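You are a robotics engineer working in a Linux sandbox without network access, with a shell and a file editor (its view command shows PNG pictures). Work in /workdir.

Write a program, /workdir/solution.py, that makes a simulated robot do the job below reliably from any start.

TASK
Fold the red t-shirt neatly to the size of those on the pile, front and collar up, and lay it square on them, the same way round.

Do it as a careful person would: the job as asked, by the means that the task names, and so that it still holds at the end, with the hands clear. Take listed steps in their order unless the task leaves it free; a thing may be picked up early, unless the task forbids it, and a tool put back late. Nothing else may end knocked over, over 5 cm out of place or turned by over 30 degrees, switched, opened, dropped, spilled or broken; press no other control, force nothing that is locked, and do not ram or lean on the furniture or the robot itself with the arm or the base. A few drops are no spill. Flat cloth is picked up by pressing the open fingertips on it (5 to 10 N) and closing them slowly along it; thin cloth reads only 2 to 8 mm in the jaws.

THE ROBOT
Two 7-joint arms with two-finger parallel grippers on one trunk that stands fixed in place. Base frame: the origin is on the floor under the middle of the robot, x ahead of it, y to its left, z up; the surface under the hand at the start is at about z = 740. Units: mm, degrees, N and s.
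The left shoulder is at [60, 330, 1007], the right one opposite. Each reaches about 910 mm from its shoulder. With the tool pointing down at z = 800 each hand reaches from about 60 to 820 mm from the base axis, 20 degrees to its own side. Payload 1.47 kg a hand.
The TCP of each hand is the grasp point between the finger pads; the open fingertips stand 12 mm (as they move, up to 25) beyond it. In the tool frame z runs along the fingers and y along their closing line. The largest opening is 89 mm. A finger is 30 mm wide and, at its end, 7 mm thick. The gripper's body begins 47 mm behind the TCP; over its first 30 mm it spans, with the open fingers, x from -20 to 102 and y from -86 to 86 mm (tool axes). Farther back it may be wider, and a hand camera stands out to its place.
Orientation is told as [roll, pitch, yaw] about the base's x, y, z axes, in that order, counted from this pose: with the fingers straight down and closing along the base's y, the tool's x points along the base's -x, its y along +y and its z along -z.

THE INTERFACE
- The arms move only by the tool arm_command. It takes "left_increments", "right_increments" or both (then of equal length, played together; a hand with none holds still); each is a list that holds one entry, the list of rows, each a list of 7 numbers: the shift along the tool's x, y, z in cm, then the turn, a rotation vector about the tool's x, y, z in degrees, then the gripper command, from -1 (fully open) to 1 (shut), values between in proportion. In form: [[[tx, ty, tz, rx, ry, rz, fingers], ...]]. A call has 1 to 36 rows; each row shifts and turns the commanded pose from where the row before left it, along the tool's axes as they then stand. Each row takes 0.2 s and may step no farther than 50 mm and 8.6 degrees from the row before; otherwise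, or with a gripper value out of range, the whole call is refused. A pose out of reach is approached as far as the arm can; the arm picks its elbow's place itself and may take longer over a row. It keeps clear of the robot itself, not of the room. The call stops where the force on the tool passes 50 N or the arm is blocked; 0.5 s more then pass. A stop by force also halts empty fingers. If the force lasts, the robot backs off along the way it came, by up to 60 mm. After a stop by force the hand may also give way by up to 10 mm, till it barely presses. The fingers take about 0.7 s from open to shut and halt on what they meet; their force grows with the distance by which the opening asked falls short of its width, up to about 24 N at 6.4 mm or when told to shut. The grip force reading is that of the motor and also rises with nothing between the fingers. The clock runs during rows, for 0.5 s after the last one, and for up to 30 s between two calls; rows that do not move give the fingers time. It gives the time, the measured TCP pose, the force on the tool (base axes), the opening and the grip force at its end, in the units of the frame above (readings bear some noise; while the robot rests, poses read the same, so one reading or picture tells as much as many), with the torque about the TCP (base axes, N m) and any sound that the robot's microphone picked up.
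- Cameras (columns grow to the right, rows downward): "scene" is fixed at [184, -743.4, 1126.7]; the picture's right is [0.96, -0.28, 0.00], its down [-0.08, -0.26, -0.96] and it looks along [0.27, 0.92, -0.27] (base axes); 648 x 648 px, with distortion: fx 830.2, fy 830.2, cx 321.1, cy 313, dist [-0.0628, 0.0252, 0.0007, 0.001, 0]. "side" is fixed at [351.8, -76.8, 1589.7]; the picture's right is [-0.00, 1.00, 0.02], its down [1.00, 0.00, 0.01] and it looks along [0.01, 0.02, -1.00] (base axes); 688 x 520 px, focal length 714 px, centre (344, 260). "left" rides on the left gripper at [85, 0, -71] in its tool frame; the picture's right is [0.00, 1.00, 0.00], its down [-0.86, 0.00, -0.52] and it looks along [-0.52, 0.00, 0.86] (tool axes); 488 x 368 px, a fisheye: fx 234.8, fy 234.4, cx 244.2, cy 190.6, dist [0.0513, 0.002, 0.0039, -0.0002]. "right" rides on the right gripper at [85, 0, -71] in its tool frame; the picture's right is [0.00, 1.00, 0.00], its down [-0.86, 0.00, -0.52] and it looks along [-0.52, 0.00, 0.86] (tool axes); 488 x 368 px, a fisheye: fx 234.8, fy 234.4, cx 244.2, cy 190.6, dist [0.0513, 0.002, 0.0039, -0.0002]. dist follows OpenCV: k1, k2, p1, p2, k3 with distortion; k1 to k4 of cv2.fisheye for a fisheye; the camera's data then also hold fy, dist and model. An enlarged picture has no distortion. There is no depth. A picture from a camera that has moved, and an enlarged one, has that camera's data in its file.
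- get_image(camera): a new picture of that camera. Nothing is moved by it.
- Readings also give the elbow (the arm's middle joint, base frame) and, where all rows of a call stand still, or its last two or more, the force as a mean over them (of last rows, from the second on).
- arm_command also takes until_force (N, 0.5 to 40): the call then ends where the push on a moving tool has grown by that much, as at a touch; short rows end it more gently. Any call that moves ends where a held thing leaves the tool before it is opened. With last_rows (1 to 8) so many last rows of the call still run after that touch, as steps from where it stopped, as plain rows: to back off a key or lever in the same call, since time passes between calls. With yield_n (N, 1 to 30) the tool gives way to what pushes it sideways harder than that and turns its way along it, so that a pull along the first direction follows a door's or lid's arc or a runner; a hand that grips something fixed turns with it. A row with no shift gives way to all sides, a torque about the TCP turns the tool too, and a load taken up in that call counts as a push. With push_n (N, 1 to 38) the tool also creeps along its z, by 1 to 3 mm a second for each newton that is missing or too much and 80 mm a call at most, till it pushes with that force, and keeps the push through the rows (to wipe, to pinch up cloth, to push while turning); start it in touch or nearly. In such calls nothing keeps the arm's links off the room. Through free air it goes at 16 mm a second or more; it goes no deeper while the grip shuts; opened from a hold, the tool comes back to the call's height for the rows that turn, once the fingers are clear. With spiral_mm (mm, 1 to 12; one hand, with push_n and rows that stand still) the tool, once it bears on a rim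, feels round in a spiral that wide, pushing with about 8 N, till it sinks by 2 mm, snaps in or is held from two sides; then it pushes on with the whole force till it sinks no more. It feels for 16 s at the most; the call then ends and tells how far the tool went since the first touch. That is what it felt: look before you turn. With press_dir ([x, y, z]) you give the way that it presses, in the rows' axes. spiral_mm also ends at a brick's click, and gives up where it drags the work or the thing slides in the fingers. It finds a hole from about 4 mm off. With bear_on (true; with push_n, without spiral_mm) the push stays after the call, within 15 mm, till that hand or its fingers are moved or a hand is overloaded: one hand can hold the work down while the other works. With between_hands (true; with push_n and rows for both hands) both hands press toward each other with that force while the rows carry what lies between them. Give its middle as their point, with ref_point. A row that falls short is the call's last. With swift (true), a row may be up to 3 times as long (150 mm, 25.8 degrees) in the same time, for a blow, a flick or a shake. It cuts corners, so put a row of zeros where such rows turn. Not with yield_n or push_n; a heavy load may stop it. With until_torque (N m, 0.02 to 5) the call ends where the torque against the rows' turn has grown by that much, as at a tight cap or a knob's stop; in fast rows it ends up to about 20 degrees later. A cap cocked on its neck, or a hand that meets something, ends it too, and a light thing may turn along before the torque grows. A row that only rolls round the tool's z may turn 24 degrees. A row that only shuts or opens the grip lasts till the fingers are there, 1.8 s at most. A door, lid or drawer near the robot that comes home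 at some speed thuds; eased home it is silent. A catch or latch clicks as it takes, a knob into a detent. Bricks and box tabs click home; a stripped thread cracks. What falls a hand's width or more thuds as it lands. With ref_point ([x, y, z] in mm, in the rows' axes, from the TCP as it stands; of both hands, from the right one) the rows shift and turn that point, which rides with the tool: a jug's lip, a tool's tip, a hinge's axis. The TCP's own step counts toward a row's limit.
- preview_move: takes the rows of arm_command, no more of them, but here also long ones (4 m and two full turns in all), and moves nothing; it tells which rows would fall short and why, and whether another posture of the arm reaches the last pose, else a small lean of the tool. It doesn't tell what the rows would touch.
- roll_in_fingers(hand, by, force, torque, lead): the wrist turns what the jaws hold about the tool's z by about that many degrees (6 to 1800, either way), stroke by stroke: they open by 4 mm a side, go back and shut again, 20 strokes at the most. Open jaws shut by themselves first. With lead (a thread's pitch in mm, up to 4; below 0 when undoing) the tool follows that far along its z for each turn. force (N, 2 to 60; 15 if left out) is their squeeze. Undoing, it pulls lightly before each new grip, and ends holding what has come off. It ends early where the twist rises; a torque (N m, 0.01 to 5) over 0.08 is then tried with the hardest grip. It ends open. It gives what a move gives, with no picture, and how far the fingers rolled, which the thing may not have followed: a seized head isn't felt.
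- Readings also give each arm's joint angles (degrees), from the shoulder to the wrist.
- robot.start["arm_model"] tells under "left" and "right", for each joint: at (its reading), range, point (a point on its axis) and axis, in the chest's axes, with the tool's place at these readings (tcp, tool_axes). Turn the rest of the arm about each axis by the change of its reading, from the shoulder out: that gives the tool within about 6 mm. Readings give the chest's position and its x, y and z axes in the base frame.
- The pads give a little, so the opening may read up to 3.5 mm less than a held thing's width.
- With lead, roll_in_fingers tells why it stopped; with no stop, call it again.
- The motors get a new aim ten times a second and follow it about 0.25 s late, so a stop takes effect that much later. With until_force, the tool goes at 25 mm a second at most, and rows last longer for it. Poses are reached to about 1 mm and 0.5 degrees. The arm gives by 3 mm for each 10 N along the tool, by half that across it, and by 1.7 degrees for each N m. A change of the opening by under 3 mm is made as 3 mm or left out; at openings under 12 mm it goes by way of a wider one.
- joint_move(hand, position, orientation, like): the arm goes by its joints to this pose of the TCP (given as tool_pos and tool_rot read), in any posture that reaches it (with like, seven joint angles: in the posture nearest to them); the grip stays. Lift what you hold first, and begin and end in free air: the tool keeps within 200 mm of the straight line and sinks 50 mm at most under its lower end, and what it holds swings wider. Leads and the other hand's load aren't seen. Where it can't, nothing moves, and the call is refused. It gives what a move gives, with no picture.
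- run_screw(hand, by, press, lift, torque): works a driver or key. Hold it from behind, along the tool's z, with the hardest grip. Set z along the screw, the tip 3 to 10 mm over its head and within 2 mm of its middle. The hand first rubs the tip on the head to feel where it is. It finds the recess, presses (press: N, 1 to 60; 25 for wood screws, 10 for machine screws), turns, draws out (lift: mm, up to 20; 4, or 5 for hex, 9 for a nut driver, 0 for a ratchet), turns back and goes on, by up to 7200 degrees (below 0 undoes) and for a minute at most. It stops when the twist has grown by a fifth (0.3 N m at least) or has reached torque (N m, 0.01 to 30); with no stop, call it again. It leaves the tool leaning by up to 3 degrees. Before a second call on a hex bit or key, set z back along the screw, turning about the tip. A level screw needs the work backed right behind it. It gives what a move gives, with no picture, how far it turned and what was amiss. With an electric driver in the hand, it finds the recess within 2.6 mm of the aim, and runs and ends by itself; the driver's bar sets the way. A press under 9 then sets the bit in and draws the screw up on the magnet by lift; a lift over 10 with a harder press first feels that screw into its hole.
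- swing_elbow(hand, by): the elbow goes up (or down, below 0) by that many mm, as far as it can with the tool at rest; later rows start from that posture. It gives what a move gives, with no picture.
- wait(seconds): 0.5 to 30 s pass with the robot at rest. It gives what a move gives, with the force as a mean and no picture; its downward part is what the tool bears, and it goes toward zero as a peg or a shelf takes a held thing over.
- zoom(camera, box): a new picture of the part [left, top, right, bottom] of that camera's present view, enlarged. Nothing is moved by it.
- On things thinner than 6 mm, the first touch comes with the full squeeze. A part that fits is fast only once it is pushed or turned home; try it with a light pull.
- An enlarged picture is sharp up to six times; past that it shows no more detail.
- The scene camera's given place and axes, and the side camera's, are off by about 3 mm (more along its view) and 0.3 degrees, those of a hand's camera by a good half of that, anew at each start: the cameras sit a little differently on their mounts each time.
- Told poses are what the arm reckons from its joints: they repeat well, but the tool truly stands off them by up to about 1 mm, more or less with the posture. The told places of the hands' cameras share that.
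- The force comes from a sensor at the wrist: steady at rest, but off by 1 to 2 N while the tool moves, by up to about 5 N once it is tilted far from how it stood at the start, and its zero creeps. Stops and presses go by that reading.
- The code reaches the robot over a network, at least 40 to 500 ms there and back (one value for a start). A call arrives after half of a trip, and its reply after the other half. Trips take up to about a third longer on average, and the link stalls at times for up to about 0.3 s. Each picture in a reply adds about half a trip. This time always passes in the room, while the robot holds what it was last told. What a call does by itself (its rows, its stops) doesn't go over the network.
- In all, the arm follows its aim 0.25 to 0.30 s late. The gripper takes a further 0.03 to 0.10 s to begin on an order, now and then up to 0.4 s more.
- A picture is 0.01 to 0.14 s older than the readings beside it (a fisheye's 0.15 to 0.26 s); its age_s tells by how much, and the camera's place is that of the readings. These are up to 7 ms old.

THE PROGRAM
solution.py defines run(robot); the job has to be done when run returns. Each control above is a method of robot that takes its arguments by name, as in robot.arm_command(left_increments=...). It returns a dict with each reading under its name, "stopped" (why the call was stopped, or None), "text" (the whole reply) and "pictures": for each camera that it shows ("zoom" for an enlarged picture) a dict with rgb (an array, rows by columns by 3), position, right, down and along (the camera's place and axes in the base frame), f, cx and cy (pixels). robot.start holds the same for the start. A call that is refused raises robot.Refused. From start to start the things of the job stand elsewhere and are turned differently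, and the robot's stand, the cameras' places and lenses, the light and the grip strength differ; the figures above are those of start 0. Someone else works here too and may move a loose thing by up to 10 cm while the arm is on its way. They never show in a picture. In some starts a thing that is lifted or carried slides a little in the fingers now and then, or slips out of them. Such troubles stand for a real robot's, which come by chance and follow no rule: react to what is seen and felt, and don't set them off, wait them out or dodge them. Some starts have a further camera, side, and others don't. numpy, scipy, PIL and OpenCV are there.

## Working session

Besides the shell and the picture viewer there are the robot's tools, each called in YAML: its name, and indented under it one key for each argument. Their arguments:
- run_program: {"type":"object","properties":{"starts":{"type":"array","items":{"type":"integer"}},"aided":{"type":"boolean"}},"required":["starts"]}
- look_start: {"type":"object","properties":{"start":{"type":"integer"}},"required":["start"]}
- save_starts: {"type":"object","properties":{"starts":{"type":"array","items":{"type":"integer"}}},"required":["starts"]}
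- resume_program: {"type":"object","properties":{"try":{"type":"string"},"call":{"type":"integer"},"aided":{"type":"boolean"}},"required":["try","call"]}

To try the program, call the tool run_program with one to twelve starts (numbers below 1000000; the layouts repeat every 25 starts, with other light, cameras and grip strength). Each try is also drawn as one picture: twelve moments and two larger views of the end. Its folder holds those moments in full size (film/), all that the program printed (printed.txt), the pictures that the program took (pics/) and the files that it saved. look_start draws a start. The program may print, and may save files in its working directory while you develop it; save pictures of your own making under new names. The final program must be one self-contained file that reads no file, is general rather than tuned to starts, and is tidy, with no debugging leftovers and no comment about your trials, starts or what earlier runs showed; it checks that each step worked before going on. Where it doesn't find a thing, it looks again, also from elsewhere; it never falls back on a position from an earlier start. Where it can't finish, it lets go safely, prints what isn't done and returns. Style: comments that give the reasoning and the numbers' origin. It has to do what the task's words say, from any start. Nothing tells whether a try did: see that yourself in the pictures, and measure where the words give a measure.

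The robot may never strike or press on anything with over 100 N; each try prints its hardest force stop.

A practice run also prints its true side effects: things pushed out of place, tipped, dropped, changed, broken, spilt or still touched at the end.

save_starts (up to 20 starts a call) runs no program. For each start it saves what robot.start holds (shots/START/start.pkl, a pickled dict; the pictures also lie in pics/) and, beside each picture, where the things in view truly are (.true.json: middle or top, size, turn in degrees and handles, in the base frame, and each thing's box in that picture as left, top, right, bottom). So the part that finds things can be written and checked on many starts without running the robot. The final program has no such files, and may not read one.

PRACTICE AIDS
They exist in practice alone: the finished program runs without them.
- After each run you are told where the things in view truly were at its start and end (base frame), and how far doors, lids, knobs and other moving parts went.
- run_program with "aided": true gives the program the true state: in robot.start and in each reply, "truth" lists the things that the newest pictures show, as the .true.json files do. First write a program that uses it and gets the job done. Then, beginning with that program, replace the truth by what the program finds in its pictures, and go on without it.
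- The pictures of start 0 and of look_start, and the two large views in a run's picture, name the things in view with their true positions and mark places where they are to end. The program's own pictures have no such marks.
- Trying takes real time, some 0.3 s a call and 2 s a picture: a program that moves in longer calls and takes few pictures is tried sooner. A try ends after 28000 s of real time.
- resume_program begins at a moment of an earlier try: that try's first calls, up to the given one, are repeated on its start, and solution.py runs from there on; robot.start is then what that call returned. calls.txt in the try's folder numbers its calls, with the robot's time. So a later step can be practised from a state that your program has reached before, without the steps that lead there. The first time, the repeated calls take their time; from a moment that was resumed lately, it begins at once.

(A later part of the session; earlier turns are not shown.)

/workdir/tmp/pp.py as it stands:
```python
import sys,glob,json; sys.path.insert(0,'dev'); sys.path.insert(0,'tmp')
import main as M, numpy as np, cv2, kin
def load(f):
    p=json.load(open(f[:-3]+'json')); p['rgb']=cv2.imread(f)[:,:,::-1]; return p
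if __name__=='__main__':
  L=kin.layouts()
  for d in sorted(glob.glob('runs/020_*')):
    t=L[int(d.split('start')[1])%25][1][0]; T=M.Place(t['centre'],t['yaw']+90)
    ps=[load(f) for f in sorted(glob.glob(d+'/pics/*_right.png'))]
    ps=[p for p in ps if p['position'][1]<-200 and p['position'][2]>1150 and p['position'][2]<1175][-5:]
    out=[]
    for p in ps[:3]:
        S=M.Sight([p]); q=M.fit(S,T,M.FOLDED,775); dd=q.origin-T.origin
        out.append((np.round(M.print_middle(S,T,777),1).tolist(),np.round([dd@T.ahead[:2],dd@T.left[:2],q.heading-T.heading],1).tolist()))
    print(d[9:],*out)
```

run_program:
  starts: [52000,53000,54010,55013,56003,57005,58009,59012,60016,61021,62011,63015]
  aided: true

```text
start 52000: the program ran to its end; ended at 198 s after 113 calls; force stops 0; side effects: none; picture: runs/022_start52000/film.png
truly, at the start (base frame, mm): red t-shirt middle [487.0, -90.0, 742.0], its own corners (two of the hem, then the upper outer ends) [[227.0, 92.0, 742.0], [227.0, -272.0, 743.0], [614.0, -364.0, 743.0], [614.0, 185.0, 743.0]], the middle of its top edge [711.0, -90.0, 742.0], 100% lying open; folded red t-shirt middle [465.0, -513.0, 771.0], turned -97.0 degrees; folded red t-shirt middle [474.0, -516.0, 750.0], turned -100.0 degrees
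truly, at the end (base frame, mm): red t-shirt middle [457.0, -513.0, 795.0], its own corners (two of the hem, then the upper outer ends) [[567.0, -455.0, 790.0], [549.0, -590.0, 792.0], [425.0, -557.0, 790.0], [451.0, -454.0, 792.0]], the middle of its top edge [580.0, -529.0, 783.0], 30% lying open; folded red t-shirt middle [465.0, -513.0, 771.0], turned -97.0 degrees; folded red t-shirt middle [474.0, -516.0, 750.0], turned -100.0 degrees
The shirt lies folded on the pile.

start 53000: the program ran to its end; ended at 232 s after 113 calls; force stops 0; side effects: none; picture: runs/022_start53000/film.png
truly, at the start (base frame, mm): red t-shirt middle [487.0, -90.0, 742.0], its own corners (two of the hem, then the upper outer ends) [[227.0, 92.0, 742.0], [227.0, -272.0, 743.0], [614.0, -364.0, 743.0], [614.0, 185.0, 743.0]], the middle of its top edge [711.0, -90.0, 742.0], 100% lying open; folded red t-shirt middle [465.0, -513.0, 771.0], turned -97.0 degrees; folded red t-shirt middle [474.0, -516.0, 750.0], turned -100.0 degrees
truly, at the end (base frame, mm): red t-shirt middle [455.0, -510.0, 796.0], its own corners (two of the hem, then the upper outer ends) [[561.0, -474.0, 789.0], [538.0, -545.0, 787.0], [430.0, -558.0, 790.0], [442.0, -452.0, 790.0]], the middle of its top edge [582.0, -527.0, 783.0], 28% lying open; folded red t-shirt middle [465.0, -513.0, 771.0], turned -97.0 degrees; folded red t-shirt middle [474.0, -516.0, 750.0], turned -100.0 degrees
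The shirt lies folded on the pile.

start 54010: the program ran to its end; ended at 209 s after 113 calls; force stops 0; side effects: none; picture: runs/022_start54010/film.png
truly, at the start (base frame, mm): red t-shirt middle [498.0, 42.0, 742.0], its own corners (two of the hem, then the upper outer ends) [[244.0, 233.0, 742.0], [233.0, -132.0, 743.0], [616.0, -236.0, 743.0], [634.0, 312.0, 743.0]], the middle of its top edge [722.0, 35.0, 742.0], 100% lying open; folded red t-shirt middle [546.0, -434.0, 771.0], turned -105.0 degrees; folded red t-shirt middle [556.0, -436.0, 750.0], turned -107.0 degrees
truly, at the end (base frame, mm): red t-shirt middle [535.0, -424.0, 796.0], its own corners (two of the hem, then the upper outer ends) [[631.0, -399.0, 788.0], [614.0, -455.0, 786.0], [506.0, -480.0, 790.0], [529.0, -377.0, 787.0]], the middle of its top edge [661.0, -458.0, 783.0], 29% lying open; folded red t-shirt middle [546.0, -434.0, 771.0], turned -105.0 degrees; folded red t-shirt middle [556.0, -436.0, 750.0], turned -107.0 degrees
The shirt lies folded on the pile.

start 55013: the program ran to its end; ended at 217 s after 113 calls; force stops 0; side effects: none; picture: runs/022_start55013/film.png
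truly, at the start (base frame, mm): red t-shirt middle [482.0, -8.0, 742.0], its own corners (two of the hem, then the upper outer ends) [[217.0, 167.0, 742.0], [228.0, -198.0, 743.0], [618.0, -278.0, 743.0], [600.0, 271.0, 743.0]], the middle of its top edge [706.0, 0.0, 742.0], 100% lying open; folded red t-shirt middle [521.0, -482.0, 771.0], turned -80.0 degrees; folded red t-shirt middle [533.0, -470.0, 750.0], turned -83.0 degrees
truly, at the end (base frame, mm): red t-shirt middle [518.0, -483.0, 795.0], its own corners (two of the hem, then the upper outer ends) [[611.0, -412.0, 789.0], [636.0, -542.0, 790.0], [501.0, -552.0, 790.0], [491.0, -439.0, 790.0]], the middle of its top edge [635.0, -455.0, 783.0], 30% lying open; folded red t-shirt middle [521.0, -482.0, 771.0], turned -80.0 degrees; folded red t-shirt middle [533.0, -470.0, 750.0], turned -83.0 degrees
The shirt lies folded on the pile.

start 56003: the program ran to its end; ended at 210 s after 108 calls; force stops 0; side effects: none; picture: runs/022_start56003/film.png
truly, at the start (base frame, mm): red t-shirt middle [522.0, 91.0, 742.0], its own corners (two of the hem, then the upper outer ends) [[260.0, 271.0, 742.0], [264.0, -94.0, 743.0], [652.0, -182.0, 743.0], [646.0, 367.0, 743.0]], the middle of its top edge [746.0, 94.0, 742.0], 100% lying open; folded red t-shirt middle [432.0, -365.0, 771.0], turned -101.0 degrees; folded red t-shirt middle [441.0, -368.0, 750.0], turned -104.0 degrees
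truly, at the end (base frame, mm): red t-shirt middle [427.0, -359.0, 796.0], its own corners (two of the hem, then the upper outer ends) [[554.0, -331.0, 786.0], [526.0, -433.0, 788.0], [396.0, -410.0, 790.0], [385.0, -315.0, 788.0]], the middle of its top edge [546.0, -379.0, 783.0], 28% lying open; folded red t-shirt middle [432.0, -365.0, 771.0], turned -101.0 degrees; folded red t-shirt middle [441.0, -368.0, 750.0], turned -104.0 degrees
The shirt lies folded on the pile.

start 57005: the program ran to its end; ended at 208 s after 108 calls; force stops 0; side effects: none; picture: runs/022_start57005/film.png
truly, at the start (base frame, mm): red t-shirt middle [532.0, 107.0, 742.0], its own corners (two of the hem, then the upper outer ends) [[257.0, 265.0, 742.0], [290.0, -98.0, 743.0], [683.0, -155.0, 743.0], [633.0, 392.0, 743.0]], the middle of its top edge [755.0, 127.0, 742.0], 100% lying open; folded red t-shirt middle [415.0, -363.0, 771.0], turned -94.0 degrees; folded red t-shirt middle [424.0, -364.0, 750.0], turned -97.0 degrees
truly, at the end (base frame, mm): red t-shirt middle [412.0, -358.0, 795.0], its own corners (two of the hem, then the upper outer ends) [[531.0, -309.0, 787.0], [521.0, -406.0, 787.0], [382.0, -421.0, 790.0], [395.0, -299.0, 790.0]], the middle of its top edge [529.0, -364.0, 784.0], 28% lying open; folded red t-shirt middle [415.0, -363.0, 771.0], turned -94.0 degrees; folded red t-shirt middle [424.0, -364.0, 750.0], turned -97.0 degrees
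The shirt lies folded on the pile.

start 58009: the program ran to its end; ended at 234 s after 108 calls; force stops 0; side effects: none; picture: runs/022_start58009/film.png
truly, at the start (base frame, mm): red t-shirt middle [498.0, 52.0, 742.0], its own corners (two of the hem, then the upper outer ends) [[225.0, 213.0, 742.0], [254.0, -150.0, 743.0], [646.0, -212.0, 743.0], [603.0, 335.0, 743.0]], the middle of its top edge [721.0, 70.0, 742.0], 100% lying open; folded red t-shirt middle [423.0, -411.0, 771.0], turned -89.0 degrees; folded red t-shirt middle [432.0, -407.0, 750.0], turned -92.0 degrees
truly, at the end (base frame, mm): red t-shirt middle [417.0, -404.0, 793.0], its own corners (two of the hem, then the upper outer ends) [[527.0, -280.0, 761.0], [527.0, -496.0, 794.0], [386.0, -452.0, 786.0], [399.0, -353.0, 786.0]], the middle of its top edge [536.0, -404.0, 786.0], 30% lying open; folded red t-shirt middle [423.0, -411.0, 771.0], turned -89.0 degrees; folded red t-shirt middle [432.0, -407.0, 750.0], turned -92.0 degrees
The shirt lies folded on the pile.

start 59012: the program ran to its end; ended at 210 s after 108 calls; force stops 0; side effects: none; picture: runs/022_start59012/film.png
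truly, at the start (base frame, mm): red t-shirt middle [510.0, 91.0, 742.0], its own corners (two of the hem, then the upper outer ends) [[252.0, 276.0, 742.0], [249.0, -89.0, 743.0], [634.0, -185.0, 743.0], [640.0, 364.0, 743.0]], the middle of its top edge [734.0, 89.0, 742.0], 100% lying open; folded red t-shirt middle [426.0, -341.0, 771.0], turned -104.0 degrees; folded red t-shirt middle [436.0, -342.0, 750.0], turned -107.0 degrees
truly, at the end (base frame, mm): red t-shirt middle [421.0, -333.0, 795.0], its own corners (two of the hem, then the upper outer ends) [[549.0, -295.0, 788.0], [519.0, -404.0, 792.0], [372.0, -382.0, 790.0], [419.0, -291.0, 787.0]], the middle of its top edge [538.0, -359.0, 785.0], 28% lying open; folded red t-shirt middle [426.0, -341.0, 771.0], turned -104.0 degrees; folded red t-shirt middle [436.0, -342.0, 750.0], turned -107.0 degrees
The shirt lies folded on the pile.

start 60016: the program ran to its end; ended at 207 s after 108 calls; force stops 0; side effects: none; picture: runs/022_start60016/film.png
truly, at the start (base frame, mm): red t-shirt middle [470.0, 139.0, 742.0], its own corners (two of the hem, then the upper outer ends) [[218.0, 331.0, 742.0], [204.0, -34.0, 743.0], [586.0, -140.0, 743.0], [607.0, 408.0, 743.0]], the middle of its top edge [694.0, 130.0, 742.0], 100% lying open; folded red t-shirt middle [423.0, -307.0, 771.0], turned -81.0 degrees; folded red t-shirt middle [435.0, -295.0, 750.0], turned -84.0 degrees
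truly, at the end (base frame, mm): red t-shirt middle [416.0, -304.0, 794.0], its own corners (two of the hem, then the upper outer ends) [[504.0, -157.0, 774.0], [527.0, -327.0, 790.0], [401.0, -384.0, 790.0], [380.0, -246.0, 786.0]], the middle of its top edge [538.0, -284.0, 782.0], 30% lying open; folded red t-shirt middle [423.0, -307.0, 771.0], turned -81.0 degrees; folded red t-shirt middle [435.0, -295.0, 750.0], turned -84.0 degrees
The shirt lies folded on the pile.

start 61021: the program ran to its end; ended at 231 s after 108 calls; force stops 0; side effects: none; picture: runs/022_start61021/film.png
truly, at the start (base frame, mm): red t-shirt middle [487.0, 10.0, 742.0], its own corners (two of the hem, then the upper outer ends) [[227.0, 192.0, 742.0], [227.0, -172.0, 743.0], [614.0, -264.0, 743.0], [614.0, 285.0, 743.0]], the middle of its top edge [711.0, 10.0, 742.0], 100% lying open; folded red t-shirt middle [374.0, -400.0, 771.0], turned -106.0 degrees; folded red t-shirt middle [383.0, -400.0, 750.0], turned -109.0 degrees
truly, at the end (base frame, mm): red t-shirt middle [362.0, -394.0, 794.0], its own corners (two of the hem, then the upper outer ends) [[510.0, -323.0, 789.0], [446.0, -480.0, 793.0], [306.0, -433.0, 790.0], [338.0, -339.0, 786.0]], the middle of its top edge [481.0, -428.0, 783.0], 30% lying open; folded red t-shirt middle [374.0, -400.0, 771.0], turned -106.0 degrees; folded red t-shirt middle [383.0, -400.0, 750.0], turned -109.0 degrees
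The shirt lies folded on the pile.

start 62011: the program ran to its end; ended at 220 s after 109 calls; force stops 0; side effects: none; picture: runs/022_start62011/film.png
truly, at the start (base frame, mm): red t-shirt middle [484.0, -63.0, 742.0], its own corners (two of the hem, then the upper outer ends) [[222.0, 117.0, 742.0], [226.0, -248.0, 743.0], [614.0, -336.0, 743.0], [608.0, 213.0, 743.0]], the middle of its top edge [708.0, -60.0, 742.0], 100% lying open; folded red t-shirt middle [432.0, -511.0, 771.0], turned -76.0 degrees; folded red t-shirt middle [442.0, -498.0, 750.0], turned -79.0 degrees
truly, at the end (base frame, mm): red t-shirt middle [432.0, -511.0, 796.0], its own corners (two of the hem, then the upper outer ends) [[542.0, -443.0, 789.0], [546.0, -492.0, 792.0], [400.0, -572.0, 790.0], [374.0, -480.0, 792.0]], the middle of its top edge [547.0, -486.0, 795.0], 26% lying open; folded red t-shirt middle [432.0, -511.0, 771.0], turned -76.0 degrees; folded red t-shirt middle [442.0, -498.0, 750.0], turned -79.0 degrees
The shirt lies folded on the pile.

start 63015: the program ran to its end; ended at 207 s after 109 calls; force stops 0; side effects: none; picture: runs/022_start63015/film.png
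truly, at the start (base frame, mm): red t-shirt middle [504.0, 41.0, 742.0], its own corners (two of the hem, then the upper outer ends) [[240.0, 217.0, 742.0], [249.0, -147.0, 743.0], [638.0, -230.0, 743.0], [624.0, 319.0, 743.0]], the middle of its top edge [728.0, 47.0, 742.0], 100% lying open; folded red t-shirt middle [433.0, -437.0, 771.0], turned -66.0 degrees; folded red t-shirt middle [441.0, -428.0, 750.0], turned -69.0 degrees
truly, at the end (base frame, mm): red t-shirt middle [424.0, -437.0, 795.0], its own corners (two of the hem, then the upper outer ends) [[505.0, -323.0, 788.0], [551.0, -445.0, 788.0], [403.0, -506.0, 790.0], [364.0, -416.0, 789.0]], the middle of its top edge [535.0, -383.0, 783.0], 29% lying open; folded red t-shirt middle [433.0, -437.0, 771.0], turned -66.0 degrees; folded red t-shirt middle [441.0, -428.0, 750.0], turned -69.0 degrees
The shirt lies folded on the pile.
```

```bash
cd /workdir; for d in runs/022_*; do echo $d $(head -1 $d/log.txt | cut -c9-32); grep -E "^(LAND|SKIP)" $d/log.txt | sed "s/, 'neck.*}//; s/{'hem'://; s/\.[0-9]\([],]\)/\1/g"; done; python tmp/fin.py 022
```

```text
runs/022_start52000 {'HEM_PINCH': (22, 98),
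LAND 0 68 24 24 [107, 114]  [[81, 58], [93, -58]] 6.3 7.3
LAND 1 32 50 -21 [107, 108]  [[40, 32], [50, -39]] 6.3 7.3
LAND 2 50 50 4 [106, 108]  [[68, 42], [76, -34]] 5.9 6.9
LAND 3 68 50 29 [106, 108]  [[87, 50], [97, -40]] 5.0 6.9
LAND 4 68 24 24 [108, 109]  [[88, 59], [91, -51]] 5.0 6.9
runs/022_start53000 {'HEM_PINCH': (22, 98),
LAND 0 50 50 4 [106, 109]  [[77, 44], [67, -43]] 6.5 7.6
LAND 1 68 24 24 [104, 121]  [[94, 52], [89, -68]] 6.1 7.6
LAND 2 32 50 -21 [106, 107]  [[45, 24], [46, -33]] 5.0 7.2
LAND 3 68 50 34 [106, 107]  [[111, 40], [101, -38]] 4.7 6.8
LAND 4 50 50 4 [106, 107]  [[84, 35], [77, -26]] 4.7 6.8
runs/022_start54010 {'HEM_PINCH': (22, 98),
LAND 0 32 50 4 [117, 109]  [[65, 65], [61, -21]] 6.5 6.0
LAND 1 68 50 34 [123, 109]  [[91, 77], [96, -18]] 6.0 6.0
LAND 2 68 24 34 [127, 108]  [[95, 87], [94, -35]] 6.0 5.2
LAND 3 50 50 19 [121, 109]  [[87, 71], [85, -15]] 5.2 4.8
LAND 4 32 50 4 [114, 109]  [[71, 52], [69, -3]] 5.2 4.8
runs/022_start55013 {'HEM_PINCH': (22, 98),
LAND 0 68 24 79 [118, 129]  [[101, 80], [94, -95]] 6.7 6.4
LAND 1 50 50 39 [111, 112]  [[90, 53], [98, -60]] 6.4 6.4
LAND 2 68 50 79 [113, 117]  [[111, 63], [120, -69]] 6.4 6.4
LAND 3 32 50 -6 [106, 107]  [[64, 35], [59, -42]] 6.1 6.4
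LAND 4 68 24 79 [105, 118]  [[102, 45], [108, -74]] 5.2 6.4
runs/022_start56003 {'HEM_PINCH': (22, 98),
LAND 0 32 50 124 [108, 107]  [[105, 66], [97, -47]] 6.5 6.8
LAND 1 68 24 124 [123, 114]  [[101, 99], [94, -62]] 5.0 6.8
LAND 2 50 50 124 [114, 108]  [[110, 70], [102, -51]] 4.7 6.5
LAND 3 68 50 124 [122, 107]  [[113, 86], [106, -45]] 4.3 6.5
LAND 4 32 50 124 [110, 109]  [[115, 51], [105, -49]] 4.0 6.5
runs/022_start57005 {'HEM_PINCH': (22, 88),
LAND 0 32 50 124 [116, 109]  [[103, 78], [87, -34]] 6.8 4.7
LAND 1 68 50 124 [125, 109]  [[111, 89], [105, -34]] 6.5 4.7
LAND 2 68 24 124 [128, 108]  [[108, 104], [100, -56]] 6.5 4.7
LAND 3 50 50 124 [124, 109]  [[111, 79], [107, -33]] 6.5 4.7
LAND 4 32 50 124 [116, 109]  [[113, 61], [107, -35]] 6.5 4.7
runs/022_start58009 {'HEM_PINCH': (22, 98),
LAND 0 68 24 124 [127, 114]  [[100, 110], [94, -88]] 6.8 6.5
LAND 1 68 50 124 [127, 112]  [[111, 90], [104, -72]] 6.8 6.1
LAND 2 50 50 124 [118, 110]  [[110, 71], [109, -60]] 6.8 5.3
LAND 3 32 50 124 [112, 107]  [[111, 59], [110, -39]] 6.5 4.9
LAND 4 68 24 124 [125, 116]  [[112, 107], [101, -87]] 6.5 4.9
runs/022_start59012 {'HEM_PINCH': (22, 88),
LAND 0 50 50 124 [123, 108]  [[96, 82], [93, -52]] 7.3 5.3
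LAND 1 68 50 124 [127, 108]  [[106, 87], [104, -47]] 7.3 5.3
LAND 2 32 50 124 [120, 107]  [[105, 71], [97, -42]] 7.3 5.3
LAND 3 68 24 124 [127, 107]  [[99, 92], [97, -54]] 7.3 4.8
LAND 4 50 50 124 [119, 108]  [[110, 69], [106, -41]] 6.8 4.8
runs/022_start60016 {'HEM_PINCH': (22, 88),
LAND 0 68 24 124 [144, 112]  [[89, 134], [89, -52]] 6.4 5.1
LAND 1 32 50 124 [112, 109]  [[107, 84], [86, -38]] 6.1 5.1
LAND 2 68 50 124 [124, 108]  [[112, 92], [102, -30]] 5.1 5.1
LAND 3 50 50 124 [121, 108]  [[114, 93], [99, -26]] 5.1 5.1
LAND 4 68 24 124 [123, 107]  [[110, 111], [100, -38]] 5.1 4.8
runs/022_start61021 {'HEM_PINCH': (22, 88),
LAND 0 50 50 124 [113, 107]  [[107, 57], [103, -43]] 6.4 4.9
LAND 1 68 50 124 [116, 107]  [[115, 68], [107, -43]] 6.1 4.9
LAND 2 32 50 124 [111, 107]  [[112, 63], [100, -43]] 5.2 4.9
LAND 3 68 24 124 [123, 106]  [[114, 108], [103, -47]] 5.2 4.9
LAND 4 50 50 124 [123, 107]  [[113, 99], [96, -47]] 4.9 4.3
runs/022_start62011 {'HEM_PINCH': (22, 88),
LAND 0 50 50 124 [108, 112]  [[111, 49], [102, -37]] 5.1 6.7
LAND 1 32 50 64 [106, 107]  [[97, 20], [79, -16]] 5.1 6.7
LAND 2 68 24 124 [106, 113]  [[116, 35], [112, -47]] 4.8 6.7
LAND 3 68 50 124 [114, 108]  [[124, 51], [116, -33]] 4.8 6.7
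LAND 4 50 50 124 [106, 107]  [[122, 36], [113, -10]] 4.5 6.7
runs/022_start63015 {'HEM_PINCH': (22, 88),
LAND 0 32 50 124 [116, 109]  [[103, 74], [100, -34]] 6.4 5.3
LAND 1 68 24 124 [122, 112]  [[111, 93], [107, -65]] 5.9 4.8
LAND 2 50 50 124 [120, 108]  [[115, 87], [109, -38]] 4.8 4.8
LAND 3 68 50 124 [122, 108]  [[118, 94], [108, -39]] 4.5 4.5
LAND 4 32 50 124 [114, 109]  [[114, 71], [104, -53]] 4.5 4.5
```

View /workdir/tmp/o.png

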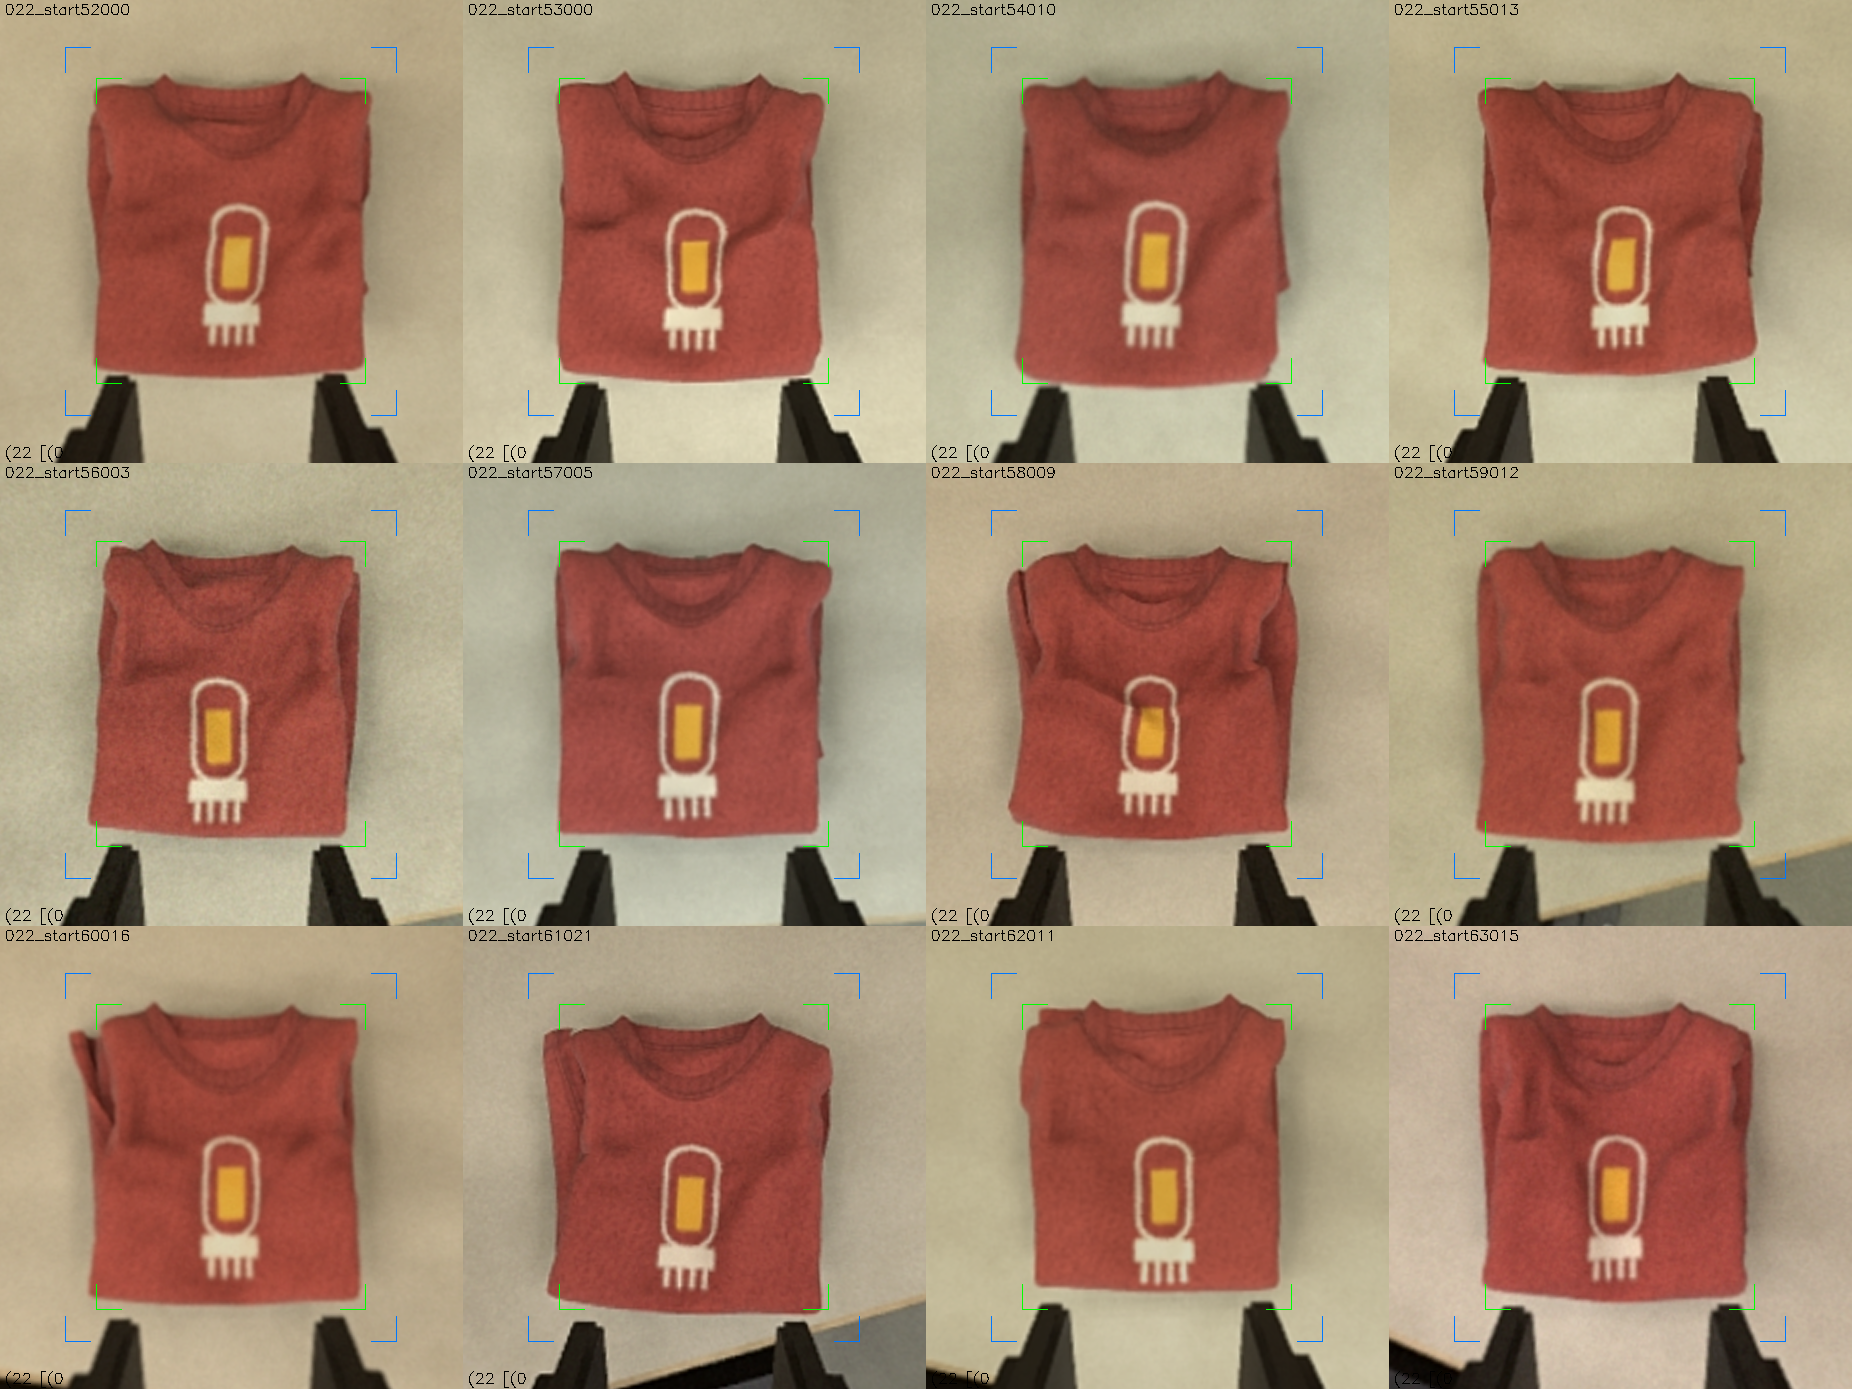

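```bash
cd /workdir && fs=$(for d in runs/022_*; do grep -E "^LAND . 32" $d/log.txt | while read a k rest; do echo $d/snap_0$((k+1))_hem.pkl; done; done | tr '\n' ',' | sed 's/,$//'); python tmp/hem.py "$fs" | cut -c1-90
```

```text
022_start52000   106 107 107 107 107 108 106 nan | 104 104 105 106 105 104 103 nan | [[-29
022_start53000   106 108 108 108 108 109 109 nan | 102 102 103 104 103 102 100 nan | [[-31
022_start54010   112 114 116 115 115 115 108  96 | 105 107 108 109 108 106 105  95 | [[-29
022_start54010   109 111 113 111 109 109 108 nan | 105 107 108 109 108 107 105  95 | [[-30
022_start55013   106 108 108 108 108 109 108  96 | 102 103 104 104 103 102 101 nan | [[-30
022_start56003   108 108 108 109 108 108 108 104 | 102 104 105 105 104 104 103 nan | [[-30
022_start56003   109 110 109 108 108 108 108  98 | 102 104 105 106 106 107 107 107 | [[-30
022_start57005   113 110 111 113 114 115 116 nan | 105 107 108 108 107 106 104 nan | [[-31
022_start57005   112 112 112 112 113 114 116 116 | 105 106 108 108 107 106 104  96 | [[-30
022_start58009   110 111 112 113 113 113 113 113 | 102 104 105 106 105 103 102  92 | [[-30
022_start59012   112 115 116 116 117 118 120 117 | 102 103 105 105 104 103 100 nan | [[-33
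022_start60016   112 112 113 114 112 114 113 108 | 105 105 106 106 105 105 104 nan | [[-31
022_start61021   109 110 112 111 111 112 111 109 | 102 104 105 105 104 103 100  99 | [[-33
022_start62011   105 106 107 107  92 nan nan nan | 102 104 105 106  96 nan nan nan | [[-8.
022_start63015   116 115 116 117 117 nan nan nan | 103 105 106 107 nan nan nan nan | [[-1.
022_start63015   113 111 111 113 114 nan nan nan | 103 105 106 107 104 nan nan nan | [[-1.
```

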